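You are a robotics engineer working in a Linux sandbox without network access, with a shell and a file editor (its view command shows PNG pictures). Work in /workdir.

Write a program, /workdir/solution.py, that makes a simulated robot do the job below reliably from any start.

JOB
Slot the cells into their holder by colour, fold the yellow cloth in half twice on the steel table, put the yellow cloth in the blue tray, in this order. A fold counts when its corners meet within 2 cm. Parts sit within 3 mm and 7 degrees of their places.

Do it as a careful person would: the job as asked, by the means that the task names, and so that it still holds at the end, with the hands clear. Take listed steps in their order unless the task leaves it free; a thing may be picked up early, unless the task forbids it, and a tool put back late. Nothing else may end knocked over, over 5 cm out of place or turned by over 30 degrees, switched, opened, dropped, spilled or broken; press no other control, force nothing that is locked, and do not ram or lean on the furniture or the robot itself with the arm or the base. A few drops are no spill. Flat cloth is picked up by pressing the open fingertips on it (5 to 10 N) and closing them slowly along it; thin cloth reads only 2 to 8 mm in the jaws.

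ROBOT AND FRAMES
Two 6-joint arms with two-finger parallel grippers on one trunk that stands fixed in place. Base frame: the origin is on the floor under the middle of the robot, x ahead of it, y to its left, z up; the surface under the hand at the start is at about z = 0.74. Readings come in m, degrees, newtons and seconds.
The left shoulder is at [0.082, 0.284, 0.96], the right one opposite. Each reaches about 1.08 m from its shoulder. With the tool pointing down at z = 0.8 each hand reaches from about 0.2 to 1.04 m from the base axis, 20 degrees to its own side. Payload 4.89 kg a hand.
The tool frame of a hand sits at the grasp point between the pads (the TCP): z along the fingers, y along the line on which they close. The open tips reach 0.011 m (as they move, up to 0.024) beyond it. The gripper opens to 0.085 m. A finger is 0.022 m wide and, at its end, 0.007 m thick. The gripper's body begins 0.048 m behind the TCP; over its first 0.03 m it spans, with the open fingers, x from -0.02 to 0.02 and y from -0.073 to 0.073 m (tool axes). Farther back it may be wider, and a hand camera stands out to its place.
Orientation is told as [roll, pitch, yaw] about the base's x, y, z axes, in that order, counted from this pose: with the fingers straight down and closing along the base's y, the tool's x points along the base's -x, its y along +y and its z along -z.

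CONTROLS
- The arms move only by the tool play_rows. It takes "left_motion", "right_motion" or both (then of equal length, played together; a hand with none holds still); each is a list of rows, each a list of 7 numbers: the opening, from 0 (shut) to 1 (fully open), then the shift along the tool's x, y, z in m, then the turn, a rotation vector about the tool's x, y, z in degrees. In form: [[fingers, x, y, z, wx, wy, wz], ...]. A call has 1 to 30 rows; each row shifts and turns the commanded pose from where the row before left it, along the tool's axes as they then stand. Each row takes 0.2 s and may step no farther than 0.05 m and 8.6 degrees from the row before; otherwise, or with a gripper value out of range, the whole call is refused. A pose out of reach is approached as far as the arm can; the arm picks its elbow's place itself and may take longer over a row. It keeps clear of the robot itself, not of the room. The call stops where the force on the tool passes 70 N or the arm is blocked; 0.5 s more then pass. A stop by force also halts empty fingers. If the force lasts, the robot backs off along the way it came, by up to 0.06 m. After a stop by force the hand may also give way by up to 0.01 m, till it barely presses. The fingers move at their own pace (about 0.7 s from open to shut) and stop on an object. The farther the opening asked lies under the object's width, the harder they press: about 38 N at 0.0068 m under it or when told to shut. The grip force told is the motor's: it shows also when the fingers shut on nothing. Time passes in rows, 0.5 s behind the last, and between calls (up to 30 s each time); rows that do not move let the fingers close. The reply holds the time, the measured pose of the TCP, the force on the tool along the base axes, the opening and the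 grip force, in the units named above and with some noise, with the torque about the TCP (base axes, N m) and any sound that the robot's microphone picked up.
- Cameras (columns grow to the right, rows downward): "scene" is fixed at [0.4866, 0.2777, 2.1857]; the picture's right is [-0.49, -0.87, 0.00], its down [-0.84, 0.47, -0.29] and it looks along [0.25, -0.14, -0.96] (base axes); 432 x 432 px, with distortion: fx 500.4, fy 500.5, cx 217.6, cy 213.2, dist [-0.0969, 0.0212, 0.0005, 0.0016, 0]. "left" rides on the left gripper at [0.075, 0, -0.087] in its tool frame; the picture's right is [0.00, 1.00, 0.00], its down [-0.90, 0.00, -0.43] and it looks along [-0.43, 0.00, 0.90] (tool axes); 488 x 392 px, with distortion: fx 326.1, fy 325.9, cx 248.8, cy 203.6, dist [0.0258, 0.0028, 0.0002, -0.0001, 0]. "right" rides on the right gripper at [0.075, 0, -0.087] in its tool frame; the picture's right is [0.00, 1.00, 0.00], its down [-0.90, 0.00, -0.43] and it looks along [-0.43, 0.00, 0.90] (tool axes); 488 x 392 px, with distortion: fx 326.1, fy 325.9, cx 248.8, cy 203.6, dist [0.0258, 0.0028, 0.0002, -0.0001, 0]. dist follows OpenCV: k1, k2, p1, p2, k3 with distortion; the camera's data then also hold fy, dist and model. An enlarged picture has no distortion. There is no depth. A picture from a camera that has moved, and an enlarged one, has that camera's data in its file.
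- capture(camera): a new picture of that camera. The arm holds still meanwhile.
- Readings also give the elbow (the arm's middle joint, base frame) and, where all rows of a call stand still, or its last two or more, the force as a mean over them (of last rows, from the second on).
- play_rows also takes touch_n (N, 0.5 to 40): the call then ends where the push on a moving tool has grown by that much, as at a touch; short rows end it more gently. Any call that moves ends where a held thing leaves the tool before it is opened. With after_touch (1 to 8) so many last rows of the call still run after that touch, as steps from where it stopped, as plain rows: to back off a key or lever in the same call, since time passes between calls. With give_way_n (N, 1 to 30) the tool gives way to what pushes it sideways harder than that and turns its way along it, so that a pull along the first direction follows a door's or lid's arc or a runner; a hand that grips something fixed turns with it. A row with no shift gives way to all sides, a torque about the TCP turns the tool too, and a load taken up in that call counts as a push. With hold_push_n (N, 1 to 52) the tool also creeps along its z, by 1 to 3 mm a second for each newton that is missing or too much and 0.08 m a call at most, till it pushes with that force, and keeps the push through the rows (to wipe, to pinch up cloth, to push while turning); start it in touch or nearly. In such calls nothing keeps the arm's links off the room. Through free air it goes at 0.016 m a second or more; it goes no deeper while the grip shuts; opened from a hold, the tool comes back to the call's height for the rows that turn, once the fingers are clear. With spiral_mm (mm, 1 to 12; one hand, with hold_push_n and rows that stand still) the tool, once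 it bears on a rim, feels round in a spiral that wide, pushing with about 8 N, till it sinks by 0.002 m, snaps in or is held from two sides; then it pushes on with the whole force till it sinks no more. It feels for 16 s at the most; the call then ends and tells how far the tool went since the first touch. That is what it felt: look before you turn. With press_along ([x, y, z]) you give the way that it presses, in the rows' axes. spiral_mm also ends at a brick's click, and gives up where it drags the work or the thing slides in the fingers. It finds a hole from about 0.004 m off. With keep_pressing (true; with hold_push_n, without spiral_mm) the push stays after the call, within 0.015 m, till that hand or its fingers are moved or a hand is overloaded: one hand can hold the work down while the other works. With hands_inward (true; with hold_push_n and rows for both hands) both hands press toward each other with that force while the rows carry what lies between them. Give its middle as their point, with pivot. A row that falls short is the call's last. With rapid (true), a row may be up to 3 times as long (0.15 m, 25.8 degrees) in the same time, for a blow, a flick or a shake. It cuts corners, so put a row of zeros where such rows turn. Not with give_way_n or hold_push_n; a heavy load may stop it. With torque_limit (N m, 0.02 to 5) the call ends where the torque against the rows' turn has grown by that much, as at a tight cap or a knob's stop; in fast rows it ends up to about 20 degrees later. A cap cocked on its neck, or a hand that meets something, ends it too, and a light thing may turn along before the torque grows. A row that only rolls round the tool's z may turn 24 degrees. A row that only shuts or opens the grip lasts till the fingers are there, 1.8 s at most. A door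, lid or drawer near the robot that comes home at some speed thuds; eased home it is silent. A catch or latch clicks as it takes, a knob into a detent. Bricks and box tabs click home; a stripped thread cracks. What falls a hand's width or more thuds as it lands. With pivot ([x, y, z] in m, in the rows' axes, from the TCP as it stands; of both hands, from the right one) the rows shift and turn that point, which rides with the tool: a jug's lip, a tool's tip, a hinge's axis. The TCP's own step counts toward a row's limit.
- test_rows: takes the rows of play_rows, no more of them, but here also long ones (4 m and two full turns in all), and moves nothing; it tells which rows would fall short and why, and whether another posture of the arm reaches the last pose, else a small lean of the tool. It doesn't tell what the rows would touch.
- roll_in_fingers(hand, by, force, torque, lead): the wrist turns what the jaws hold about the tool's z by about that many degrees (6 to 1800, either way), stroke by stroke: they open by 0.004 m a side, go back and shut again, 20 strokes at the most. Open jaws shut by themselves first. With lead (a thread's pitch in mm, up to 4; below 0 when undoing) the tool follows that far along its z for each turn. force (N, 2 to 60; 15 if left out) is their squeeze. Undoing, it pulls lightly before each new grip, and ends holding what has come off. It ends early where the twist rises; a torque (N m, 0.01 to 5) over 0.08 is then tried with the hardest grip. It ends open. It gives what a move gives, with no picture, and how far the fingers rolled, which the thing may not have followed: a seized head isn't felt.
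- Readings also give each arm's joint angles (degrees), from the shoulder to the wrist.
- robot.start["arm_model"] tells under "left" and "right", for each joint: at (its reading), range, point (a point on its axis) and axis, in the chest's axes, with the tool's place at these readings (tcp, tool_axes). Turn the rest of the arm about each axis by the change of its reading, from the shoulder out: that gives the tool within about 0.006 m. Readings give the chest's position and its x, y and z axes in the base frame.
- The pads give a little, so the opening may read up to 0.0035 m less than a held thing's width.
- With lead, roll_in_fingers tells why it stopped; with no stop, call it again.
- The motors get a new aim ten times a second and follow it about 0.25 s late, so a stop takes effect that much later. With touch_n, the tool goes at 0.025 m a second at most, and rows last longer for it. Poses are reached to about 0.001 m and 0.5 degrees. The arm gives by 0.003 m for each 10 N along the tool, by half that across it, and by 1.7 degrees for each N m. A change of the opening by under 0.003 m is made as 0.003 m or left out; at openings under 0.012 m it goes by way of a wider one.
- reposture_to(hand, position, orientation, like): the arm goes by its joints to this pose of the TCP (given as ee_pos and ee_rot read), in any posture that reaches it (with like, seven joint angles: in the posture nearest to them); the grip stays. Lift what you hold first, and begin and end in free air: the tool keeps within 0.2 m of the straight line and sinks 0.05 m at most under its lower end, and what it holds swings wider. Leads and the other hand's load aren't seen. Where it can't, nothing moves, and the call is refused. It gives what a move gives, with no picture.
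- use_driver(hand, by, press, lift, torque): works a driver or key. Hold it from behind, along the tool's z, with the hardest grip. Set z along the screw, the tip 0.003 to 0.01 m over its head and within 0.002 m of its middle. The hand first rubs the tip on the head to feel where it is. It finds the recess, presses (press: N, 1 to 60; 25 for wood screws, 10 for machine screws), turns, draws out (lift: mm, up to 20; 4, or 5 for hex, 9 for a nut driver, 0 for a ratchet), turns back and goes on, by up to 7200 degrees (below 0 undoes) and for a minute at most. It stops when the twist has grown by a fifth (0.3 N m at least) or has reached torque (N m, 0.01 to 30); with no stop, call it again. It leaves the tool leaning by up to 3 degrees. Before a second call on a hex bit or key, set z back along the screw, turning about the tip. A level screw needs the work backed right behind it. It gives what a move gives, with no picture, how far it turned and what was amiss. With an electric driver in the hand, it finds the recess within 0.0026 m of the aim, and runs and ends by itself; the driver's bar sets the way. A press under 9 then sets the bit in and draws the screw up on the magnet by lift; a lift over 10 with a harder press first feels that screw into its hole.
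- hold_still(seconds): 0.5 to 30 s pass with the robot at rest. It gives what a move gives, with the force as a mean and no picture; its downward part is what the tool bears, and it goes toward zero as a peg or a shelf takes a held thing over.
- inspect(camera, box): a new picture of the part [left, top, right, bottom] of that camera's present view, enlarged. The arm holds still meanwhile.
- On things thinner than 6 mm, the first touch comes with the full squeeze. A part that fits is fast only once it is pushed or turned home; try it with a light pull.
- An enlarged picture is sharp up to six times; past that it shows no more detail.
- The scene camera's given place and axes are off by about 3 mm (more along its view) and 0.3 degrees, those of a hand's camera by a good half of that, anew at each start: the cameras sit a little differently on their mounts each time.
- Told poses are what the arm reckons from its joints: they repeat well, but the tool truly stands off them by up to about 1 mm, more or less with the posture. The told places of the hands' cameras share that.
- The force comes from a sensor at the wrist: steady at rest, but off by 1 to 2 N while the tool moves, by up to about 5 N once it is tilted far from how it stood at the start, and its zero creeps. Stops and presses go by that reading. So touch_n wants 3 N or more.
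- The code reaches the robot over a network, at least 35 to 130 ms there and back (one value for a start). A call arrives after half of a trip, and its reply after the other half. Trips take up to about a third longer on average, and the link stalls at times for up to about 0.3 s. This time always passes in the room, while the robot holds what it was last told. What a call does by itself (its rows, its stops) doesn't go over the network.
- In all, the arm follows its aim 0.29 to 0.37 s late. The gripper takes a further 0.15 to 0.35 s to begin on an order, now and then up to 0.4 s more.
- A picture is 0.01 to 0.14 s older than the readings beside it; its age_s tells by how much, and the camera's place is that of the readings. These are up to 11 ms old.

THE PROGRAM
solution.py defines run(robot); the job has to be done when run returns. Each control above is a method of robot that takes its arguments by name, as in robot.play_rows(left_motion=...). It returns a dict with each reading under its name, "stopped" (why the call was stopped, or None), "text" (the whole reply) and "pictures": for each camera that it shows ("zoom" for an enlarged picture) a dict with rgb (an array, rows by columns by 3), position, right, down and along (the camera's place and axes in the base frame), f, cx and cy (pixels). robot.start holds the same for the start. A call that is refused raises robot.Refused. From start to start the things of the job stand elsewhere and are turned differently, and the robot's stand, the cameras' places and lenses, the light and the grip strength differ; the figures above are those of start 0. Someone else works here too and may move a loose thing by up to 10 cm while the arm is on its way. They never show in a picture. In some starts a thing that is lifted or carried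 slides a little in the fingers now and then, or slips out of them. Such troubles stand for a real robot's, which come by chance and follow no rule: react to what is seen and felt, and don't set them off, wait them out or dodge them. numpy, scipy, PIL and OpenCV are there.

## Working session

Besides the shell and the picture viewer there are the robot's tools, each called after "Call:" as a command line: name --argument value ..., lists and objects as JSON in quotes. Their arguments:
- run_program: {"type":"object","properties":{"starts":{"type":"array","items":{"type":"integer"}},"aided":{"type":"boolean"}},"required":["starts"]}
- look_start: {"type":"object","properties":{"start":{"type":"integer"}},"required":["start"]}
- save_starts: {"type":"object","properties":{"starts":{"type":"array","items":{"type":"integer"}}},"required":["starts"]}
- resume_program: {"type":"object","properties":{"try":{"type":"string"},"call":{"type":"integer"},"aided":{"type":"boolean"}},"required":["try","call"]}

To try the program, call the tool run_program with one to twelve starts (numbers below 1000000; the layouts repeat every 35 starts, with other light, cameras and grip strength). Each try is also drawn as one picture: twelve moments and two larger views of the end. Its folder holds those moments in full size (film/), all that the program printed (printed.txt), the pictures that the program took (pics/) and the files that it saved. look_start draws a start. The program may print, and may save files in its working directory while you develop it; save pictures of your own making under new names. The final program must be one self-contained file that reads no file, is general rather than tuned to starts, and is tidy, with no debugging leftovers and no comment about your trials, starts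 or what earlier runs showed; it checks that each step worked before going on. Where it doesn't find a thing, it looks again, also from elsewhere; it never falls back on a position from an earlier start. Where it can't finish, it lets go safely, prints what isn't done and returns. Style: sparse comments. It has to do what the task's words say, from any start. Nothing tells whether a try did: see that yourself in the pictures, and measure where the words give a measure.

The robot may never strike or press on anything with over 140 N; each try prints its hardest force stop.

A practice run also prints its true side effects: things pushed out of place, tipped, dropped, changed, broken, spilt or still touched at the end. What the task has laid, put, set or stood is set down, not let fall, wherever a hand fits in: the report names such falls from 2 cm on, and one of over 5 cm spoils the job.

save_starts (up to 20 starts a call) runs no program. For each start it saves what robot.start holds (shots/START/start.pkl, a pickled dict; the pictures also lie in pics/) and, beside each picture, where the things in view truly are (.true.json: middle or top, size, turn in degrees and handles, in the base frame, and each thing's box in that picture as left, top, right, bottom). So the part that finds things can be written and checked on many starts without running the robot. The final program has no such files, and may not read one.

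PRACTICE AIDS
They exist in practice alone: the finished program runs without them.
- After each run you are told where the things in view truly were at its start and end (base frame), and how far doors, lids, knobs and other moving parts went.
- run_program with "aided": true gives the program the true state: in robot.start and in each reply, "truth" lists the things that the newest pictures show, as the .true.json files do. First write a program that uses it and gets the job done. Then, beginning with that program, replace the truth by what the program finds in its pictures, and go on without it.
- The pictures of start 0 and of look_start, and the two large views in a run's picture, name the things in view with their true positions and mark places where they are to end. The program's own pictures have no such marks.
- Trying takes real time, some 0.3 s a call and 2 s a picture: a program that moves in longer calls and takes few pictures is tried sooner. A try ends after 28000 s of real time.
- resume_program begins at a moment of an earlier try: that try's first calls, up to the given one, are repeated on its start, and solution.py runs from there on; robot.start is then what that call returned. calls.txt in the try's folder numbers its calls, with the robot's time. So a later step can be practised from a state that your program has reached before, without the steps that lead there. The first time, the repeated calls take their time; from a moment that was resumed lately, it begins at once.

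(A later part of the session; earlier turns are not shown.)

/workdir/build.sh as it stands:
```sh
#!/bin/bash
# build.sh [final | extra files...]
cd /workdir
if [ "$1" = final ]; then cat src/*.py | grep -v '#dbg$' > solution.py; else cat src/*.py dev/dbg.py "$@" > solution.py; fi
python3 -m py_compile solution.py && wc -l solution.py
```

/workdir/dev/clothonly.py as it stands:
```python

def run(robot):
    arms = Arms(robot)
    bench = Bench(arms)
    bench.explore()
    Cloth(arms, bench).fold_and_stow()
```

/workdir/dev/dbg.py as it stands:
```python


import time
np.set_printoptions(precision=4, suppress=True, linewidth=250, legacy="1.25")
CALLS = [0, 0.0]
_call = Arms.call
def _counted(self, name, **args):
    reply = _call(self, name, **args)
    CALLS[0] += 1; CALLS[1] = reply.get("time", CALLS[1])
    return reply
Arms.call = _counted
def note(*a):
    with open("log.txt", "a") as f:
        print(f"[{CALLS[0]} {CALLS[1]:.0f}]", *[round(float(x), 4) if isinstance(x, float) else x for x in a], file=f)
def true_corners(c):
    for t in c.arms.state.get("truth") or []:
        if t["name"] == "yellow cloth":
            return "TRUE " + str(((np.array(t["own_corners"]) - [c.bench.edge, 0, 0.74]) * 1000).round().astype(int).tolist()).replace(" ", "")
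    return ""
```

```bash
cd /workdir && cat src/d_cells.py
```

```text
# ---------------------------------------------------------------- slotting the cells

JAWS = 0.022
GRIP = 0.013
HOVER = 0.06
LEANS = range(0, 36, 5)


class Cell:
    """The middle of the cap's upper face, and the hand's yaw that has the camera on the label's
    side or, if the cell lies, at the cap's end."""

    def __init__(self, origin, yaw, lying=False):
        self.origin, self.yaw, self.lying = origin, yaw, lying

    def turned(self, degrees):
        return Cell(self.origin, self.yaw + degrees, self.lying)

    def tips(self):
        if self.lying:
            return self.origin + at(heading(self.yaw) * (GRIP - CAP / 2), -0.0045)
        return self.origin - GRIP * UP

    def grasp(self, lean, rise=0.0):
        return by_tips(self.tips() + rise * UP, downward(self.yaw, lean), CELL)

    def footprint(self):
        along = np.linspace(0, TALL - CAP, 5) * self.lying
        return self.origin[:2] + along[:, None] * heading(self.yaw)


class Cells:
    def __init__(self, arms, bench):
        self.arms, self.bench = arms, bench
        self.seen, self.missing = {}, list(range(len(HOLES)))
        self.held = None

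    def slot_all(self):
        for _ in range(3):
            for slot in list(self.missing):
                self.slot(slot)
            self.check()
            if not self.missing:
                return
        raise Trouble(f"{len(self.missing)} of the cells are not in their holes")

    def slot(self, slot):
        troubles = 0
        for _ in range(8):
            try:
                if slot not in self.seen:
                    self.survey()
                if slot not in self.seen or self.advance(slot):
                    return
            except Trouble as trouble:
                print("Trying a cell again:", trouble)
                note("TROUBLE", slot, trouble)  #dbg
                self.let_go()
                self.seen.pop(slot, None)
                troubles += 1
                if troubles == 3:
                    return

    def advance(self, slot):
        """Slots the cell or, where no one grip serves for that, sets it down in a better way."""
        cell = self.examine(slot)
        goal = Cell(self.bench.hole(slot) + 0.03 * UP, self.bench.holder[1])
        direct = [lean for lean in LEANS if self.can("left", cell, lean) and self.can("left", goal, lean)]
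        note("slot", slot, cell.origin, cell.yaw, cell.lying, direct[:1], self.room(slot, cell))  #dbg
        if direct and not cell.lying and self.room(slot, cell) > 0:
            self.insert(slot, direct[0], self.pick("left", slot, cell, direct[0], labelled=True))
            self.missing.remove(slot)
            return True
        turns = (0, 180) if cell.lying else (0, 90, 180, 270)
        grips = [(hand, k, lean) for hand in HANDS for lean in LEANS for k in turns if self.can(hand, cell.turned(k), lean)]
        if not grips:
            raise Trouble("a cell is out of reach")
        upright = [g for g in grips if g[1:] == (0, 30)] if cell.lying else []
        hand, k, lean = max(upright or grips, key=lambda g: min(0, self.room(slot, cell.turned(g[1]))))
        self.pick(hand, slot, cell.turned(k), lean)
        if upright:
            self.held = hand, False, lean - 90
            self.seen[slot] = self.put_down((150, -150, 130, -130))
        else:
            self.seen[slot] = self.put_down((k, k - 30, k + 30, k - 60, k + 60)).turned(-k)
        if hand == "right":
            self.travel(hand, *self.bench.parked(hand))
        return False

    def can(self, hand, cell, lean):
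        return all(self.bench.allows(hand, *cell.grasp(lean, rise)) for rise in (0, HOVER))

    def others(self, slot=None):
        return np.vstack([[9.0, 9.0]] + [cell.footprint() for s, cell in self.seen.items() if s != slot])

    def room(self, slot, cell):
        """The gap between the open fingers and the nearest other cell."""
        near = np.abs((self.others(slot) - cell.tips()[:2]) @ turn("z", cell.yaw)[:2, :2])
        return np.linalg.norm(np.maximum(near - [0.011, JAWS / 2 + 0.007], 0), axis=1).min() - 0.009

    def survey(self):
        """Finds the cells that are not yet slotted and tells them apart by the tags' colours."""
        bench, views = self.bench, []
        middle = bench.holder[0]
        for x, ys in ((bench.edge + 0.1, (0.27, 0.09, -0.09, -0.27)), (middle[0] - 0.04, (-0.27, -0.09, 0.09, 0.27))):
            views += [bench.view_of("left", np.array([x, middle[1] + y, bench.top]), 0.36, -10) for y in ys]
        grid = Grid((bench.edge - 0.01, middle[1] - 0.42), (middle[0] + 0.08, middle[1] + 0.42), 0.0015)
        self.seen = {}
        for height in (TALL, CELL):
            wanted = [slot for slot in self.missing if slot not in self.seen]
            if wanted:
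                self.seen.update(self.match(views, grid, height, wanted))

    def match(self, views, grid, height, wanted):
        bench, cells, costs = self.bench, [], []
        spots = [s for s in cap_spots(views, grid, bench.top + height) if not bench.on_holder(s[0], 0.003)]
        for origin, yaw, clarity in spots[:30]:
            near = [v for v in views if v.shows(origin)]
            origin, yaw, score = fit_cap(near, origin, yaw, 0.002, 15, first=5)
            tone = np.median([cap_tone(v, origin, np.eye(3)) - table_tone(v, at(origin, bench.top)) for v in near], 0)
            cells.append(Cell(origin, yaw, height < TALL))
            costs.append([min(unlike(tone, bench.tags[slot]) - 0.5 * clarity + 0.55, 0) for slot in wanted])
        pairs = zip(*linear_sum_assignment(np.reshape(costs, (len(cells), len(wanted)))))
        pairs = list(pairs); note("match", height, [(wanted[j], *cells[i].origin[:2].round(3), round(costs[i][j], 2)) for i, j in pairs])  #dbg
        return {wanted[j]: cells[i] for i, j in pairs if costs[i][j] < 0}

    def has_colour(self, tone, slot):
        gaps = [unlike(tone, tag) for tag in self.bench.tags]
        return gaps[slot] < min(min(gaps) + 0.2, 0.6)

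    def confirm(self, view, slot, cell):
        """Fits the cap in a close picture and checks its colour."""
        origin, yaw, score = fit_cap([view], cell.origin, cell.yaw, 0.007, 16, first=(21, 21, 5))
        tone = cap_tone(view, origin, np.eye(3)) - table_tone(view, at(origin, self.bench.top))
        note("  confirm", origin, yaw, score, tone, unlike(tone, self.bench.tags[slot]))  #dbg
        if score < 0.45 or not self.has_colour(tone, slot):
            raise Trouble("it is not where it was")
        return Cell(origin, yaw, cell.lying)

    def examine(self, slot):
        """Looks at two sides at a time till it is plain where the label or the glass points."""
        cell = self.seen[slot]
        toward = bearing(cell.origin[:2] - [0.06, 0.3])
        aside = wrap(cell.yaw + 45 - toward, 90)
        marks, glass = np.full(4, np.nan), np.zeros(4)
        for angle in (toward + aside, toward + aside - np.copysign(90, aside)):
            pose = self.arms.viewpoint("left", at(cell.origin, self.bench.top + 0.035), 0.185, angle, 15)
            if pose is None:
                continue
            self.travel("left", *pose, JAWS)
            view = self.arms.zoom("left", cell.origin - 0.01 * UP, 0.055 if cell.lying else 0.03)
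            cell = self.confirm(view, slot, cell)
            marks = np.fmax(marks, lettering(view, cell.origin, turn("z", cell.yaw)))
            glass += body_side(view, cell.origin, cell.yaw)
            if not cell.lying and np.nan_to_num(marks).max() > 0.06:
                break
        note("  marks", marks, glass)  #dbg
        self.seen[slot] = cell.turned(90 * np.argmax(glass if cell.lying else np.nan_to_num(marks, nan=0.035)))
        return self.seen[slot]

    def travel(self, hand, position, rot, *opening):
        """Goes to the pose by a way that passes over the cells."""
        here, clear = self.arms.pose(hand)[0], self.bench.top + 0.125
        ways = [{hand: (at(here, clear), None)}] if here[2] < clear - 0.003 else []
        ways.append({hand: (at(position, max(position[2], clear)), rot, *opening)})
        if position[2] < clear:
            ways.append({hand: (position, None)})
        self.arms.move(*ways, rest=1)

    def pick(self, hand, slot, cell, lean, labelled=False):
        """Takes the cell by its cap; gives how far the fingertips are below its top."""
        arms = self.arms
        if hand == "right":
            self.travel("left", *self.bench.parked("left"))
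        self.travel(hand, *cell.grasp(lean, HOVER), JAWS)
        view = arms.zoom(hand, cell.origin - 0.008 * UP, 0.025)
        cell = self.confirm(view, slot, cell)
        note("  label", lettering(view, cell.origin, turn("z", cell.yaw)))  #dbg
        if labelled and not lettering(view, cell.origin, turn("z", cell.yaw))[0] > 0.04:
            raise Trouble("its label is on another side")
        position, rot = cell.grasp(lean)
        arms.move({hand: cell.grasp(lean, GRIP + 0.012)})
        arms.move({hand: (position, rot)}, step=0.005, touch_n=5)
        if arms.pose(hand)[0][2] > position[2] + 0.004:
            raise Trouble("the fingers met something")
        arms.move({hand: (None, None, 0.0)}, rest=1)
        note("  grip", arms.width(hand), arms.force(hand), (arms.pose(hand)[0] - position) @ turn("z", cell.yaw), Rotation.from_matrix(rot.T @ arms.pose(hand)[1]).as_rotvec(degrees=True))  #dbg
        if not 0.008 < arms.width(hand) < 0.014:
            raise Trouble("the fingers missed it")
        self.held = hand, cell.lying, lean
        del self.seen[slot]
        return GRIP + position[2] - arms.pose(hand)[0][2]

    def put_down(self, yaws):
        """Sets the held cell on a free spot near the table's edge."""
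        arms, bench = self.arms, self.bench
        hand, lying, lean = self.held
        y = bench.holder[0][1] + (0 if hand == "left" else -0.1)
        spots = Grid((bench.edge + 0.05, y - 0.08), (bench.edge + (0.07 if lean < 0 else 0.12), y + 0.2), 0.01).xy.reshape(-1, 2)
        gaps = np.linalg.norm(spots[:, None] - self.others(), axis=-1).min(1)
        order = np.argsort(0.01 * np.abs(spots[:, 1] - y) - np.minimum(gaps, 0.12))
        choices = (Cell(at(spot, bench.top + (CELL if lying else TALL)), yaw, lying) for spot in spots[order] for yaw in yaws)
        cell = next((c for c in choices if self.can(hand, c, lean)), None)
        if cell is None:
            raise Trouble("there is no place to set it down")
        self.travel(hand, *cell.grasp(lean, 0.014))
        touched = arms.move({hand: cell.grasp(lean, -0.012)}, step=0.003, touch_n=3.5)
        note("  put", touched, cell.origin, cell.yaw, lean, arms.pose(hand)[0] - cell.grasp(lean)[0])  #dbg
        if not touched or arms.width(hand) < 0.005:
            raise Trouble("it has left the fingers")
        self.release(hand)
        return cell

    def release(self, hand):
        self.held = None
        self.arms.move({hand: (None, None, JAWS)}, rest=2)
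        self.arms.move({hand: (self.arms.pose(hand)[0] + 0.03 * UP, None)}, step=0.015)

    def let_go(self):
        if self.held and self.arms.width(self.held[0]) > 0.005:
            try:
                self.put_down((0, 30, -30, 150, -150))
            except Trouble:
                pass
        self.held = None
        for hand in HANDS:
            if self.arms.pose(hand)[0][2] < self.bench.top + 0.12:
                self.release(hand)
        self.travel("right", *self.bench.parked("right"), OPEN)

    def aim(self, slot, lean, grip):
        """Sees the hole and the held cell in one picture; gives the cell's foot in the tool frame."""
        arms, bench = self.arms, self.bench
        hole, yaw = bench.hole(slot), bench.holder[1]
        self.travel("left", *Cell(hole + (TALL + 0.03) * UP, yaw).grasp(lean))
        position, rot = arms.pose("left")
        if arms.width("left") < 0.005:
            raise Trouble("it has left the fingers")
        view = arms.zoom("left", hole + 0.036 * UP, 0.038)
        xy, _, score = fit_level(view, SLOTS[slot] - HOLES[slot], hole, hole[2], yaw, 0.005, 0, first=21)
        tag = cap_tone(view, at(xy, hole[2]) + turn("z", yaw) @ (TAGS[slot] - HOLES[slot]), np.eye(3))
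        note("  hole", xy - hole[:2], score, unlike(tag * [0, 1, 1], bench.tags[slot] * [0, 1, 1]))  #dbg
        if score < 0.65 or unlike(tag * [0, 1, 1], bench.tags[slot] * [0, 1, 1]) > 0.45:
            return None
        upright = rot @ downward(0, lean).T
        origin = position + rot @ [0, between_fingers(view, position, rot), tip_length(CELL)] + grip * upright[:, 2]
        shift, firm = fit_label(view, origin, upright, upright[:, 0], 0.006)
        way = upright[:, 0]
        note("  held", between_fingers(view, position, rot), shift, firm, arms.width("left"))  #dbg
        if shift < -0.0022:
            way = upright[:, 2]
            shift, firm = fit_label(view, origin, upright, way, 0.011)
            note("  SLID", shift, firm)  #dbg
        bench.holder = bench.holder[0] + at(xy, hole[2]) - hole, yaw
        return (origin + shift * way - TALL * upright[:, 2] - position) @ rot

    def insert(self, slot, lean, grip):
        arms, bench = self.arms, self.bench
        foot = self.aim(slot, lean, grip)
        if foot is None:
            self.put_down((0, 30, -30))
            bench.study_holder(bench.overview())
            raise Trouble("the holder has moved")
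        hole, rot = bench.hole(slot), downward(bench.holder[1], lean)

        def depth():
            position, now = arms.pose("left")
            return hole[2] - (position + now @ foot)[2]

        def miss():  #dbg
            position, now = arms.pose("left"); return (position + now @ foot - hole) * 1000  #dbg
        arms.move({"left": (hole + 0.006 * UP - rot @ foot, rot)}, step=0.02, rest=1)
        note("  near", miss())  #dbg
        touched = arms.move({"left": (hole - 0.024 * UP - rot @ foot, rot)}, step=0.004, touch_n=5)
        note("  insert", touched, miss(), arms.force("left"))  #dbg
        if depth() < 0.015:
            arms.move({"left": (arms.pose("left")[0] - (0.021 - depth()) * UP, None)}, step=0.003, touch_n=10)
            note("  PUSH", miss(), arms.force("left"))  #dbg
        if depth() < 0.012 and arms.width("left") > 0.005:
            arms.call("play_rows", left_motion=[[0.0] * 7] * 3, hold_push_n=8, spiral_mm=3, press_along=(-UP @ rot).tolist())
            note("  SPIRAL", miss(), arms.force("left"), arms.state["stopped"])  #dbg
        if depth() < 0.012 or arms.width("left") < 0.005:
            raise Trouble("it missed its hole")
        self.release("left")

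    def check(self):
        """Looks whether each hole has the cap of its colour standing over it."""
        bench = self.bench
        self.missing = []
        for slots in ((0, 1, 5, 6), (2, 3, 4, 7, 8, 9)):
            tops = [bench.hole(slot) + 0.03 * UP for slot in slots]
            view = bench.view_of("left", np.mean(tops, 0), 0.2, -10)
            table = table_tone(view, at(bench.holder[0] - [0.06, 0, 0], bench.top))
            for slot, top in zip(slots, tops):
                origin, _, score = fit_cap([view], top, bench.holder[1], 0.004, 5, first=(13, 13, 3))
                tone = cap_tone(view, origin, np.eye(3)) - table
                note("  check", slot, origin - top, score, unlike(tone, bench.tags[slot]))  #dbg
                if score < 0.45 or not self.has_colour(tone, slot):
                    self.missing.append(slot)
```

```bash
cd /workdir && ./build.sh dev/clothonly.py
```

```text
1367 solution.py
```

Call:
run_program --starts '[6,11,19,1]' --aided true

```text
start 6: the program crashed; ended at 359 s after 156 calls; force stops 0; side effects: none; picture: runs/022_start6/film.png
truly, at the start (base frame, m): red reference cell middle [0.743, 0.354, 0.764], turned 6.0 degrees; orange reference cell middle [0.819, 0.481, 0.764], turned 132.0 degrees; yellow reference cell middle [0.833, 0.265, 0.764], turned 70.0 degrees; green reference cell middle [0.809, 0.551, 0.764], turned 152.0 degrees; blue reference cell middle [0.791, 0.377, 0.764], turned -122.0 degrees; purple reference cell middle [0.72, 0.411, 0.764], turned 61.0 degrees; pink reference cell middle [0.798, 0.262, 0.764], turned -124.0 degrees; white reference cell middle [0.793, 0.418, 0.764], turned -19.0 degrees; grey reference cell middle [0.805, 0.203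, 0.764], turned 92.0 degrees; black reference cell middle [0.824, 0.333, 0.764], turned -99.0 degrees; yellow cloth middle [0.885, -0.003, 0.759], its own corners [[0.896, 0.045, 0.741], [0.941, -0.061, 0.741], [0.881, -0.102, 0.741], [0.774, 0.098, 0.741]], 31% lying open; steel table top [1.074, 0.04, 0.74], turned -90.0 degrees; cel tray top [0.89, -0.3, 0.744], turned -90.0 degrees
truly, at the end (base frame, m): red reference cell middle [0.743, 0.354, 0.764], turned 6.0 degrees; orange reference cell middle [0.819, 0.481, 0.764], turned 132.0 degrees; yellow reference cell middle [0.833, 0.265, 0.764], turned 70.0 degrees; green reference cell middle [0.809, 0.551, 0.764], turned 152.0 degrees; blue reference cell middle [0.791, 0.377, 0.764], turned -122.0 degrees; purple reference cell middle [0.72, 0.411, 0.764], turned 61.0 degrees; pink reference cell middle [0.798, 0.262, 0.764], turned -124.0 degrees; white reference cell middle [0.793, 0.418, 0.764], turned -19.0 degrees; grey reference cell middle [0.805, 0.203, 0.764], turned 92.0 degrees; black reference cell middle [0.824, 0.333, 0.764], turned -99.0 degrees; yellow cloth middle [0.923, 0.013, 0.749], its own corners [[0.761, -0.086, 0.741], [0.965, -0.063, 0.754], [0.923, 0.061, 0.764], [0.835, -0.036, 0.741]], 43% lying open; steel table top [1.074, 0.04, 0.74], turned -90.0 degrees; cel tray top [0.89, -0.3, 0.744], turned -90.0 degrees
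Trying the cloth again: the first fold has come apart
Trying the cloth again: it is out of reach
Trying the cloth again: it is out of reach
Trying the cloth again: it is out of reach
Trying the cloth again: it is out of reach
Trying the cloth again: it is out of reach
Trying the cloth again: it is out of reach
Trying the cloth again: it is out of reach
Trying the cloth again: it is out of reach
Trying the cloth again: it is out of reach
Traceback (most recent call last):
  File "solution.py", line 1367, in run
    Cloth(arms, bench).fold_and_stow()
    ~~~~~~~~~~~~~~~~~~~~~~~~~~~~~~~~^^
  File "solution.py", line 1042, in fold_and_stow
    raise Trouble("the cloth is not folded and in the tray")
<run_path>.Trouble: the cloth is not folded and in the tray

start 11: the program crashed; ended at 233 s after 115 calls; force stops 0; side effects: none; picture: runs/022_start11/film.png
truly, at the start (base frame, m): red reference cell middle [0.801, 0.476, 0.764], turned 172.0 degrees; orange reference cell middle [0.693, 0.227, 0.764], turned -113.0 degrees; yellow reference cell middle [0.792, 0.177, 0.764], turned 60.0 degrees; green reference cell middle [0.667, 0.537, 0.764], turned 4.0 degrees; blue reference cell middle [0.679, 0.189, 0.764], turned 63.0 degrees; purple reference cell middle [0.784, 0.389, 0.764], turned -13.0 degrees; pink reference cell middle [0.831, 0.222, 0.764], turned 136.0 degrees; white reference cell middle [0.719, 0.462, 0.764], turned 177.0 degrees; grey reference cell middle [0.617, 0.285, 0.764], turned 158.0 degrees; black reference cell middle [0.722, 0.263, 0.764], turned -155.0 degrees; yellow cloth middle [0.753, -0.034, 0.758], its own corners [[0.757, 0.004, 0.741], [0.83, -0.068, 0.741], [0.763, -0.16, 0.741], [0.598, 0.015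, 0.741]], 32% lying open; steel table top [0.974, 0.04, 0.74], turned -90.0 degrees; cel tray top [0.79, -0.3, 0.744], turned -90.0 degrees; wooden cell holder middle [0.86, 0.35, 0.753], turned -90.0 degrees; blue tray middle [0.79, -0.3, 0.751], turned -90.0 degrees
truly, at the end (base frame, m): red reference cell middle [0.801, 0.476, 0.764], turned 172.0 degrees; orange reference cell middle [0.693, 0.227, 0.764], turned -113.0 degrees; yellow reference cell middle [0.792, 0.177, 0.764], turned 60.0 degrees; green reference cell middle [0.667, 0.537, 0.764], turned 4.0 degrees; blue reference cell middle [0.679, 0.189, 0.764], turned 63.0 degrees; purple reference cell middle [0.784, 0.389, 0.764], turned -13.0 degrees; pink reference cell middle [0.831, 0.222, 0.764], turned 136.0 degrees; white reference cell middle [0.719, 0.462, 0.764], turned 177.0 degrees; grey reference cell middle [0.617, 0.285, 0.764], turned 158.0 degrees; black reference cell middle [0.722, 0.263, 0.764], turned -155.0 degrees; yellow cloth middle [0.718, -0.026, 0.754], its own corners [[0.687, 0.025, 0.741], [0.608, -0.063, 0.742], [0.597, -0.032, 0.744], [0.797, -0.007, 0.75]], 26% lying open; steel table top [0.974, 0.04, 0.74], turned -90.0 degrees; cel tray top [0.79, -0.3, 0.744], turned -90.0 degrees
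Trying the cloth again: stopped in row 4 (right hand): the held thing left the tool; the commanded pose is now the measured one
Trying the cloth again: no two corners lie free
Trying the cloth again: no two corners lie free
Trying the cloth again: no two corners lie free
Trying the cloth again: no two corners lie free
Trying the cloth again: no two corners lie free
Trying the cloth again: no two corners lie free
Trying the cloth again: no two corners lie free
Trying the cloth again: no two corners lie free
Trying the cloth again: no two corners lie free
Trying the cloth again: no two corners lie free
Trying the cloth again: no two corners lie free
Trying the cloth again: no two corners lie free
Trying the cloth again: no two corners lie free
Trying the cloth again: no two corners lie free
Trying the cloth again: no two corners lie free
Traceback (most recent call last):
  File "solution.py", line 1367, in run
    Cloth(arms, bench).fold_and_stow()
    ~~~~~~~~~~~~~~~~~~~~~~~~~~~~~~~~^^
  File "solution.py", line 1042, in fold_and_stow
    raise Trouble("the cloth is not folded and in the tray")
<run_path>.Trouble: the cloth is not folded and in the tray

start 19: the program crashed; ended at 328 s after 148 calls; force stops 0; side effects: none; picture: runs/022_start19/film.png
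truly, at the start (base frame, m): red reference cell middle [0.812, 0.363, 0.764], turned -156.0 degrees; orange reference cell middle [0.839, 0.21, 0.764], turned 10.0 degrees; yellow reference cell middle [0.775, 0.148, 0.764], turned -51.0 degrees; green reference cell middle [0.845, 0.51, 0.764], turned -9.0 degrees; blue reference cell middle [0.757, 0.196, 0.764], turned -138.0 degrees; purple reference cell middle [0.858, 0.31, 0.764], turned -67.0 degrees; pink reference cell middle [0.897, 0.217, 0.764], turned 96.0 degrees; white reference cell middle [0.859, 0.426, 0.764], turned 129.0 degrees; grey reference cell middle [0.717, 0.173, 0.764], turned 7.0 degrees; black reference cell middle [0.877, 0.392, 0.764], turned 28.0 degrees; yellow cloth middle [0.867, -0.021, 0.758], its own corners [[0.86, 0.028, 0.741], [0.952, -0.048, 0.741], [0.918, -0.104, 0.741], [0.71, 0.005, 0.741]], 31% lying open; steel table top [1.074, 0.04, 0.74], turned -90.0 degrees; cel tray top [0.89, -0.3, 0.744], turned -90.0 degrees; wooden cell holder middle [0.96, 0.35, 0.753], turned -90.0 degrees
truly, at the end (base frame, m): red reference cell middle [0.812, 0.363, 0.764], turned -156.0 degrees; orange reference cell middle [0.839, 0.21, 0.764], turned 10.0 degrees; yellow reference cell middle [0.783, 0.161, 0.764], turned -34.0 degrees; green reference cell middle [0.845, 0.51, 0.764], turned -9.0 degrees; blue reference cell middle [0.757, 0.196, 0.764], turned -138.0 degrees; purple reference cell middle [0.858, 0.31, 0.764], turned -67.0 degrees; pink reference cell middle [0.897, 0.217, 0.764], turned 96.0 degrees; white reference cell middle [0.859, 0.426, 0.764], turned 129.0 degrees; grey reference cell middle [0.717, 0.173, 0.764], turned 7.0 degrees; black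 reference cell middle [0.877, 0.392, 0.764], turned 28.0 degrees; yellow cloth middle [0.867, 0.013, 0.743], its own corners [[0.754, 0.157, 0.79], [0.704, -0.126, 0.741], [0.95, -0.145, 0.752], [0.955, 0.14, 0.744]], 80% lying open; steel table top [1.074, 0.04, 0.74], turned -90.0 degrees; cel tray top [0.89, -0.3, 0.744], turned -90.0 degrees
Trying the cloth again: it has moved
Trying the cloth again: it has moved
Trying the cloth again: it has moved
Trying the cloth again: it has moved
Trying the cloth again: it has moved
Trying the cloth again: it has moved
Trying the cloth again: it has moved
Trying the cloth again: it has moved
Trying the cloth again: it has moved
Trying the cloth again: it has moved
Trying the cloth again: it has moved
Trying the cloth again: it has moved
Trying the cloth again: it has moved
Trying the cloth again: it has moved
Trying the cloth again: it has moved
Traceback (most recent call last):
  File "solution.py", line 1367, in run
    Cloth(arms, bench).fold_and_stow()
    ~~~~~~~~~~~~~~~~~~~~~~~~~~~~~~~~^^
  File "solution.py", line 1042, in fold_and_stow
    raise Trouble("the cloth is not folded and in the tray")
<run_path>.Trouble: the cloth is not folded and in the tray

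start 1: the program crashed; ended at 288 s after 136 calls; force stops 0; side effects: none; picture: runs/022_start1/film.png
truly, at the start (base frame, m): red reference cell middle [0.859, 0.511, 0.764], turned 95.0 degrees; orange reference cell middle [0.67, 0.192, 0.764], turned 160.0 degrees; yellow reference cell middle [0.74, 0.27, 0.764], turned -51.0 degrees; green reference cell middle [0.722, 0.491, 0.764], turned -72.0 degrees; blue reference cell middle [0.627, 0.205, 0.764], turned 122.0 degrees; purple reference cell middle [0.672, 0.29, 0.764], turned 136.0 degrees; pink reference cell middle [0.86, 0.135, 0.764], turned -57.0 degrees; white reference cell middle [0.689, 0.461, 0.764], turned 90.0 degrees; black reference cell middle [0.633, 0.253, 0.764], turned 58.0 degrees; yellow cloth middle [0.759, -0.023, 0.758], its own corners [[0.753, 0.042, 0.742], [0.835, -0.063, 0.741], [0.778, -0.127, 0.741], [0.608, 0.02, 0.741]], 31% lying open; steel table top [0.974, -0.01, 0.74], turned -90.0 degrees; cel tray top [0.79, -0.35, 0.744], turned -90.0 degrees; wooden cell holder middle [0.86, 0.3, 0.753], turned -90.0 degrees; blue tray middle [0.79, -0.35, 0.751], turned -90.0 degrees
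truly, at the end (base frame, m): red reference cell middle [0.859, 0.511, 0.764], turned 95.0 degrees; green reference cell middle [0.722, 0.491, 0.764], turned -72.0 degrees; pink reference cell middle [0.86, 0.147, 0.764], turned -64.0 degrees; white reference cell middle [0.689, 0.461, 0.764], turned 90.0 degrees; yellow cloth middle [0.645, 0.004, 0.748], its own corners [[0.647, 0.024, 0.741], [0.812, 0.015, 0.741], [0.698, -0.044, 0.741], [0.571, 0.009, 0.636]], 32% lying open; steel table top [0.974, -0.01, 0.74], turned -90.0 degrees; cel tray top [0.79, -0.35, 0.744], turned -90.0 degrees; blue tray middle [0.79, -0.35, 0.751], turned -90.0 degrees
Trying the cloth again: the first fold has come apart
Trying the cloth again: stopped in row 7 (left hand): the held thing left the tool; the commanded pose is now the measured one
Trying the cloth again: no two corners lie free
Trying the cloth again: no two corners lie free
Trying the cloth again: no two corners lie free
Trying the cloth again: no two corners lie free
Trying the cloth again: no two corners lie free
Trying the cloth again: no two corners lie free
Trying the cloth again: no two corners lie free
Trying the cloth again: no two corners lie free
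Trying the cloth again: no two corners lie free
Trying the cloth again: no two corners lie free
Trying the cloth again: no two corners lie free
Trying the cloth again: no two corners lie free
Traceback (most recent call last):
  File "solution.py", line 1367, in run
    Cloth(arms, bench).fold_and_stow()
    ~~~~~~~~~~~~~~~~~~~~~~~~~~~~~~~~^^
  File "solution.py", line 1042, in fold_and_stow
    raise Trouble("the cloth is not folded and in the tray")
<run_path>.Trouble: the cloth is not folded and in the tray
```

```bash
cd /workdir && for s in 6 11 19 1; do echo == $s; cut -c1-260 runs/022_start$s/log.txt | awk '!seen[substr($0,index($0,"]"),22)]++' | head -40; done
```

```text
== 6
[14 26] holder [0.9581 0.3512] 0.0 0.8492
[14 26] bench 0.7391 0.664 (array([ 0.887, -0.299]), 0.0) (array([0.9581, 0.3512, 0.7651]), 0.0)
[26 46] edge 0.6699
[30 54] look [ 0.1976 -0.0078] [0.2515 0.1816] -7.7079 0.6781 TRUE [[226,45,1],[271,-61,1],[211,-102,1],[104,98,1]]
[30 54]   halfway 0.1582 [0.015, 0.0068, 0.0203] [-0.476, 0.191] 0.3121
[30 54] spread 1.4494 [array([0.7812, 0.074 ]), array([ 0.8637, -0.0804])] 28.1175
[32 58]   agreed 0.9796
[35 66]   widths [0.0023, 0.002]
[40 73]   stretch 0.2342 3.2
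[45 87] look [0.1867 0.021 ] [0.2867 0.3197] -6.6989 0.8844 TRUE [[82,193,6],[28,-120,1],[285,-148,1],[311,137,20]]
[45 87]   halfway 0.3172 [0.0044, 0.0006, 0.0007] [-0.053, -0.047] 0.8171
[45 87] first {'left': (array([0.8996, 0.1436]), -99.42509866338935), 'right': (array([ 0.8552, -0.123 ]), 80.57490133661065)}
[47 91]   agreed 0.9667
[56 117] look [0.1176 0.0041] [0.1619 0.3219] -0.2151 0.9607 TRUE [[41,159,8],[42,-154,2],[45,-153,1],[46,158,5]]
[56 117] slide [0.7875 0.0041] -0.2151 [0.8024 0.    ] 90.2151
[63 131] look [0.1425 0.0002] [0.2987 0.1607] -1.0305 0.963 TRUE [[-25,-75,-1],[285,-80,2],[285,-77,1],[-21,-67,-14]]
[63 131] TROUBLE the first fold has come apart
[68 141] look [0.147  0.0003] [0.2899 0.1604] -1.074 0.9633 TRUE [[-25,-75,-1],[285,-80,2],[285,-77,1],[-21,-67,-14]]
[68 141]   halfway 0.158 [0.0, 0.0007, 0.0008] [-0.03, 0.01] 0.4516
[68 141] spread 0.1395 [array([0.6907, 0.0648]), array([ 0.692 , -0.0589])] 0.5884
[70 145]   agreed 0.8753
[73 157]   widths [0.0065, 0.0065]
[74 160]   widths [0.0016, 0.0029]
[74 160]   stretch 0.1331 10.65
[79 175] look [ 0.1987 -0.0106] [0.2793 0.1863] -8.0171 0.8027 TRUE [[252,-83,22],[100,-89,13],[58,-18,2],[256,-79,5]]
[79 175]   halfway 0.1857 [0.0224, 0.0021, 0.0008] [-0.304, 0.108] 0.4211
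[79 175] spread 0.198 [array([0.7732, 0.0759]), array([ 0.7872, -0.0726])] 5.3768
[81 179]   agreed 0.9637
[84 187]   widths [0.0085, 0.0023]
[85 191]   stretch 0.163 6.75
[90 205] look [0.2004 0.0032] [0.2726 0.2009] -3.982 0.8551 TRUE [[59,-82,1],[300,-79,26],[254,1,4],[109,-68,2]]
[90 205]   halfway 0.1564 [0.0016, 0.0025, 0.0012] [0.176, -0.02] 0.472
[90 205] spread 0.1071 [array([0.7641, 0.0549]), array([ 0.7474, -0.0661])] -7.8869
[92 209]   agreed 0.9365
[95 215]   widths [0.0121, 0.0076]
[96 218]   widths [0.0036, 0.0029]
[96 218]   stretch 0.1243 25.3
[101 232] look [0.1788 0.0228] [0.3068 0.2212] 1.7061 0.7649 TRUE [[285,-76,3],[78,-76,21],[25,51,1],[187,69,7]]
[101 232]   halfway 0.2016 [0.0204, 0.0026, 0.0046] [-0.367, 0.17] 0.523
[101 232] spread 0.0498 [array([0.7391, 0.1074]), array([ 0.7579, -0.0583])] 6.4844
== 11
[14 22] holder [0.8593 0.3484] 0.0 0.874
[14 22] bench 0.7393 0.568 (array([ 0.787, -0.301]), 0.0) (array([0.8593, 0.3484, 0.7653]), 0.0)
[26 41] edge 0.5697
[30 49] look [ 0.1664 -0.0628] [0.248  0.1992] 9.8353 0.6336 TRUE [[187,4,1],[260,-68,1],[193,-160,1],[28,15,1]]
[30 49]   halfway 0.1122 [0.0064, 0.0023, 0.0059] [-0.301, 0.785] 0.3155
[30 49] spread 0.8704 [array([ 0.6186, -0.0006]), array([ 0.7502, -0.138 ])] 43.7776
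[32 53]   agreed 0.9643
[35 65]   widths [0.0023, 0.0065]
[36 67] TROUBLE stopped in row 4 (right hand): the held thing left the tool; the commanded pose is now the measured one
[43 90] look [ 0.1462 -0.033 ] [0.2378 0.1394] 0.5745 0.7404 TRUE [[117,25,1],[38,-63,2],[27,-32,4],[227,-7,10]]
[43 90]   halfway 0.0855 [0.0067, 0.0065, 0.0132] [-0.016, 0.244] 0.2474
[43 90] TROUBLE no two corners lie free
[48 99] look [ 0.1463 -0.0326] [0.238 0.14 ] 0.8618 0.7343 TRUE [[117,25,1],[38,-63,2],[27,-32,4],[227,-7,10]]
[48 99]   halfway 0.087 [0.0067, 0.0061, 0.0139] [0.009, 0.219] 0.2465
[53 109] look [ 0.1464 -0.0324] [0.2378 0.1398] 0.7551 0.7343 TRUE [[117,25,1],[38,-63,2],[27,-32,4],[227,-7,10]]
[53 109]   halfway 0.0862 [0.0064, 0.0067, 0.014] [0.006, 0.229] 0.2461
[58 118] look [ 0.1458 -0.0324] [0.2375 0.1395] 0.495 0.7374 TRUE [[117,25,1],[38,-63,2],[27,-32,4],[227,-7,10]]
[58 118]   halfway 0.084 [0.0065, 0.0064, 0.0136] [-0.017, 0.248] 0.2463
[63 128]   halfway 0.0861 [0.0068, 0.0066, 0.0138] [0.008, 0.227] 0.2465
[68 138] look [ 0.146  -0.0321] [0.2375 0.1399] 0.8423 0.7352 TRUE [[117,25,1],[38,-63,2],[27,-32,4],[227,-7,10]]
[68 138]   halfway 0.0858 [0.0067, 0.006, 0.014] [-0.006, 0.229] 0.2462
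[73 148] look [ 0.1461 -0.0327] [0.2381 0.14  ] 0.9166 0.7337 TRUE [[117,25,1],[38,-63,2],[27,-32,4],[227,-7,10]]
[73 148]   halfway 0.0844 [0.0065, 0.0064, 0.0141] [-0.036, 0.237] 0.2465
[78 158] look [ 0.1457 -0.0331] [0.2372 0.1398] 0.9167 0.7373 TRUE [[117,25,1],[38,-63,2],[27,-32,4],[227,-7,10]]
[83 168]   halfway 0.0864 [0.0065, 0.0064, 0.0133] [-0.002, 0.243] 0.2464
[88 178] look [ 0.1466 -0.0327] [0.2375 0.1394] 0.5895 0.7386 TRUE [[117,25,1],[38,-63,2],[27,-32,4],[227,-7,10]]
[88 178]   halfway 0.0854 [0.0067, 0.0067, 0.0138] [-0.004, 0.23] 0.2465
[93 188] look [ 0.1459 -0.0328] [0.2377 0.1405] 0.8881 0.7329 TRUE [[117,25,1],[38,-63,2],[27,-32,4],[227,-7,10]]
[93 188]   halfway 0.086 [0.0065, 0.0066, 0.0134] [-0.011, 0.245] 0.2467
[98 197]   halfway 0.0856 [0.0065, 0.0064, 0.0136] [-0.021, 0.24] 0.2462
[103 207]   halfway 0.0843 [0.0063, 0.0064, 0.0138] [-0.017, 0.236] 0.246
[108 217] look [ 0.1454 -0.0324] [0.2371 0.139 ] 0.9097 0.7395 TRUE [[117,25,1],[38,-63,2],[27,-32,4],[227,-7,10]]
[108 217]   halfway 0.0845 [0.0064, 0.0063, 0.0138] [-0.005, 0.231] 0.2457
== 19
[14 24] holder [0.9606 0.3507] 0.0 0.8476
[14 24] bench 0.7394 0.664 (array([ 0.884, -0.303]), 0.0) (array([0.9606, 0.3507, 0.7654]), 0.0)
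[26 44] edge 0.6699
[30 52] look [ 0.1843 -0.0399] [0.2526 0.176 ] 20.0173 0.6607 TRUE [[190,28,1],[282,-48,1],[248,-104,1],[40,5,1]]
[30 52]   halfway 0.1058 [0.0103, 0.0037, 0.0082] [-0.341, 0.541] 0.296
[30 52] spread 0.7807 [array([ 0.7378, -0.0108]), array([ 0.8892, -0.0984])] 59.9408
[32 57]   agreed 0.9476
[35 64]   widths [0.0024, 0.0021]
[41 72]   stretch 0.2269 3.75
[46 86] look [0.1831 0.0153] [0.2701 0.3208] -7.422 0.9059 TRUE [[84,157,50],[34,-126,1],[280,-145,12],[285,140,4]]
[46 86]   halfway 0.2993 [0.0078, 0.0125, 0.0008] [0.029, -0.044] 0.791
[46 86] spread 0.5231 [array([0.7858, 0.162 ]), array([ 0.7245, -0.1102])] -12.6907
[48 89]   agreed 0.519
[48 89] TROUBLE it has moved
[53 102] look [0.1841 0.0152] [0.2715 0.3202] -7.2261 0.9003 TRUE [[84,157,50],[34,-126,1],[280,-145,12],[285,140,4]]
[53 102]   halfway 0.2946 [0.0077, 0.0143, 0.0008] [0.076, -0.036] 0.7888
[53 102] spread 0.2873 [array([0.7887, 0.161 ]), array([ 0.7304, -0.1107])] -12.0956
[55 106]   agreed 0.5524
[60 118] look [0.1839 0.0151] [0.2711 0.3201] -7.3399 0.8987 TRUE [[84,157,50],[34,-126,1],[280,-145,12],[285,140,4]]
[60 118]   halfway 0.296 [0.0089, 0.0144, 0.0012] [0.063, -0.024] 0.786
[60 118] spread 0.2938 [array([0.7884, 0.161 ]), array([ 0.7325, -0.1109])] -11.6136
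[62 122]   agreed 0.5643
[67 135] look [0.1842 0.015 ] [0.2717 0.3201] -7.4032 0.9005 TRUE [[84,157,50],[34,-126,1],[280,-145,12],[285,140,4]]
[67 135]   halfway 0.2942 [0.0078, 0.0128, 0.0011] [0.055, -0.033] 0.7893
[67 135] spread 0.5224 [array([0.7893, 0.1608]), array([ 0.7302, -0.1106])] -12.2789
[69 138]   agreed 0.5762
[74 151] look [0.1839 0.0149] [0.2711 0.3202] -7.4231 0.9016 TRUE [[84,157,50],[34,-126,1],[280,-145,12],[285,140,4]]
[74 151]   halfway 0.2941 [0.0077, 0.013, 0.0009] [0.059, -0.03] 0.7888
[74 151] spread 0.517 [array([0.7886, 0.1611]), array([ 0.7305, -0.1107])] -12.0647
[81 167] look [0.1843 0.0148] [0.2713 0.3202] -7.4417 0.8987 TRUE [[84,157,50],[34,-126,1],[280,-145,12],[285,140,4]]
[81 167]   halfway 0.2964 [0.0091, 0.0139, 0.0012] [0.06, -0.025] 0.7869
[81 167] spread 0.2874 [array([0.7887, 0.1611]), array([ 0.7329, -0.1106])] -11.6081
[88 183] look [0.1838 0.015 ] [0.2714 0.3197] -7.2704 0.8977 TRUE [[84,157,50],[34,-126,1],[280,-145,12],[285,140,4]]
[88 183] spread 0.3259 [array([0.7885, 0.1606]), array([ 0.7316, -0.1108])] -11.828
[90 187]   agreed 0.5571
[95 199] look [0.184 0.015] [0.2715 0.3204] -7.3393 0.8991 TRUE [[84,157,50],[34,-126,1],[280,-145,12],[285,140,4]]
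[95 199]   halfway 0.2956 [0.0085, 0.0132, 0.0012] [0.056, -0.026] 0.7881
[95 199] spread 0.4001 [array([0.7889, 0.1612]), array([ 0.7321, -0.1108])] -11.7976
[102 216] look [0.1841 0.0147] [0.2717 0.3204] -7.362 0.8992 TRUE [[84,157,50],[34,-126,1],[280,-145,12],[285,140,4]]
[102 216]   halfway 0.2971 [0.0087, 0.0139, 0.0009] [0.055, -0.034] 0.7888
== 1
[14 25] holder [0.8579 0.3029] 0.2321 0.8652
[14 25] bench 0.7395 0.568 (array([ 0.786, -0.35 ]), 0.0) (array([0.8579, 0.3029, 0.7655]), 0.23205812500000006)
[26 43] edge 0.5703
[30 51] look [ 0.1712 -0.0443] [0.2439 0.1741] 8.7163 0.6687 TRUE [[183,42,2],[265,-63,1],[208,-127,1],[38,20,1]]
[30 51]   halfway 0.1004 [0.0045, 0.0049, 0.0074] [-0.321, 0.654] 0.2861
[30 51] spread 0.4145 [array([0.6313, 0.0051]), array([ 0.759, -0.106])] 48.9935
[32 56]   agreed 0.9452
[35 63]   widths [0.0025, 0.0115]
[38 68]   stretch 0.21 3.9
[43 82] look [0.198 0.003] [0.262 0.312] 0.0 0.9284 TRUE [[77,162,1],[68,-155,1],[281,-136,2],[304,116,2]]
[43 82]   halfway 0.3101 [0.0032, 0.0007, 0.0006] [-0.061, -0.016] 0.7649
[43 82] first {'left': (array([0.8029, 0.1305]), -91.36653858278402), 'right': (array([ 0.7957, -0.1374]), 88.63346141721598)}
[45 86]   agreed 0.9524
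[54 111] look [0.1187 0.0025] [0.1576 0.3154] 0.1908 0.9696 TRUE [[42,160,2],[44,-153,3],[44,-156,1],[45,156,1]]
[54 111] slide [0.689  0.0025] 0.1908 [0.7028 0.    ] 89.8092
[61 124] look [0.1381 0.0003] [0.2993 0.1558] -0.8748 0.975 TRUE [[-22,-75,-14],[284,-79,3],[287,-79,1],[-20,-70,-14]]
[61 124] TROUBLE the first fold has come apart
[66 136] look [0.1421 0.0004] [0.2922 0.1561] -0.8584 0.9739 TRUE [[-22,-75,-14],[284,-79,3],[287,-79,1],[-20,-70,-14]]
[66 136]   halfway 0.1519 [0.0, 0.0008, 0.0005] [-0.026, 0.013] 0.4477
[66 136] spread 0.0362 [array([0.8408, 0.0584]), array([ 0.835 , -0.0587])] -2.8174
[68 140]   agreed 0.8594
[71 146]   widths [0.0053, 0.0157]
[72 149]   widths [0.0008, 0.0028]
[72 149]   stretch 0.1213 23.1
[73 151] TROUBLE stopped in row 7 (left hand): the held thing left the tool; the commanded pose is now the measured one
[79 172] look [0.1118 0.0147] [0.2646 0.1507] 11.096 0.6817 TRUE [[77,24,1],[242,15,1],[128,-44,1],[1,9,-104]]
[79 172]   halfway 0.1208 [0.0156, 0.0091, 0.0053] [-0.206, 0.009] 0.2741
[79 172] TROUBLE no two corners lie free
[84 181] look [0.1099 0.0125] [0.2705 0.1514] 9.9579 0.6668 TRUE [[77,24,1],[242,15,1],[128,-44,1],[1,9,-104]]
[84 181]   halfway 0.1213 [0.0165, 0.0095, 0.0051] [-0.264, 0.068] 0.2752
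[89 192] look [0.1096 0.0132] [0.2699 0.1507] 10.1208 0.6703 TRUE [[77,24,1],[242,15,1],[128,-44,1],[1,9,-104]]
[89 192]   halfway 0.12 [0.0165, 0.0107, 0.0051] [-0.233, 0.054] 0.2748
[94 202] look [0.1101 0.0126] [0.2705 0.1512] 9.7821 0.6676 TRUE [[77,24,1],[242,15,1],[128,-44,1],[1,9,-104]]
[94 202]   halfway 0.1207 [0.0166, 0.0107, 0.0051] [-0.24, 0.055] 0.2752
[99 211] look [0.1096 0.013 ] [0.2703 0.151 ] 10.0005 0.6688 TRUE [[77,24,1],[242,15,1],[128,-44,1],[1,9,-104]]
[99 211]   halfway 0.1488 [0.017, 0.0042, 0.0052] [-0.168, -0.028] 0.2751
[104 221] look [0.1097 0.013 ] [0.27   0.1514] 9.9633 0.6678 TRUE [[77,24,1],[242,15,1],[128,-44,1],[1,9,-104]]
[104 221]   halfway 0.1212 [0.0167, 0.0098, 0.0054] [-0.255, 0.066] 0.275
[109 231] look [0.1095 0.013 ] [0.2699 0.1514] 10.1398 0.6678 TRUE [[77,24,1],[242,15,1],[128,-44,1],[1,9,-104]]
[109 231]   halfway 0.1219 [0.0167, 0.0095, 0.0056] [-0.257, 0.065] 0.2749
```

View /workdir/runs/022_start6/film.png

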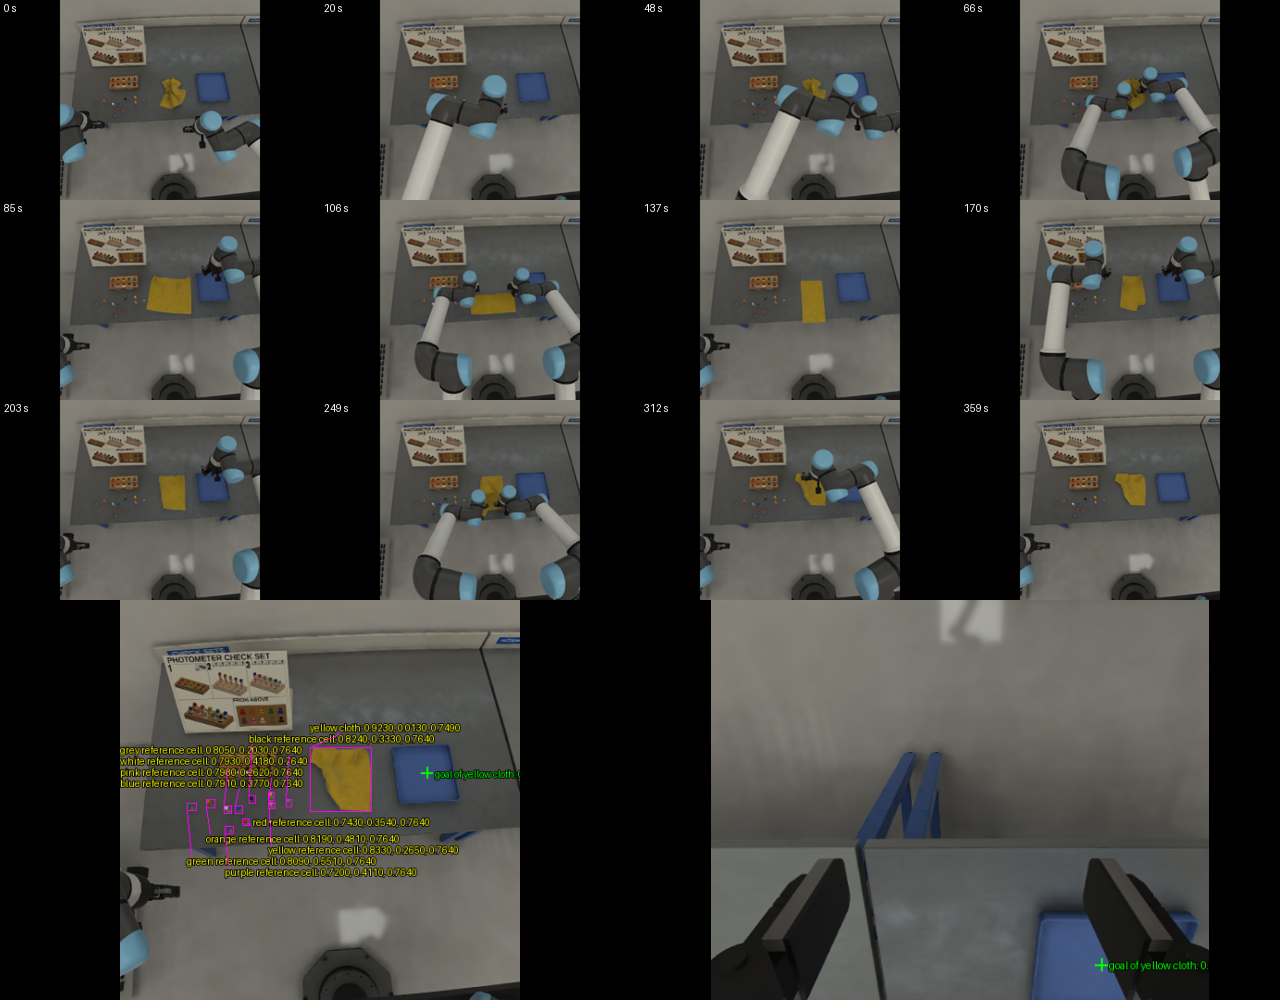

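```bash
cd /workdir && sed -n 30,45p runs/022_start11/calls.txt | cut -c1-330; ls runs/022_start11 runs/022_start11/pics | head -50
```

```text
30 49.5 s capture
31 53.4 s play_rows
32 53.5 s capture
33 54.7 s play_rows
34 56.0 s play_rows
35 65.2 s play_rows
36 66.7 s play_rows
37 70.7 s play_rows
38 77.5 s play_rows
39 78.8 s play_rows
40 84.4 s play_rows
41 86.0 s play_rows
42 89.6 s play_rows
43 89.7 s capture
44 91.2 s play_rows
45 95.0 s play_rows
runs/022_start11:
calls.txt
film
film.png
log.txt
pics
printed.txt
solution.py

runs/022_start11/pics:
000_left.json
000_left.png
000_right.json
000_right.png
000_scene.json
000_scene.png
002_left.json
002_left.png
003_right.json
003_right.png
005_left.json
005_left.png
006_right.json
006_right.png
009_left.json
009_left.png
010_right.json
010_right.png
017_left.json
017_left.png
020_left.json
020_left.png
021_right.json
021_right.png
023_left.json
023_left.png
024_right.json
024_right.png
027_left.json
027_left.png
028_right.json
028_right.png
038_right.json
038_right.png
040_left.json
040_left.png
057_right.json
057_right.png
063_right.json
063_right.png
```

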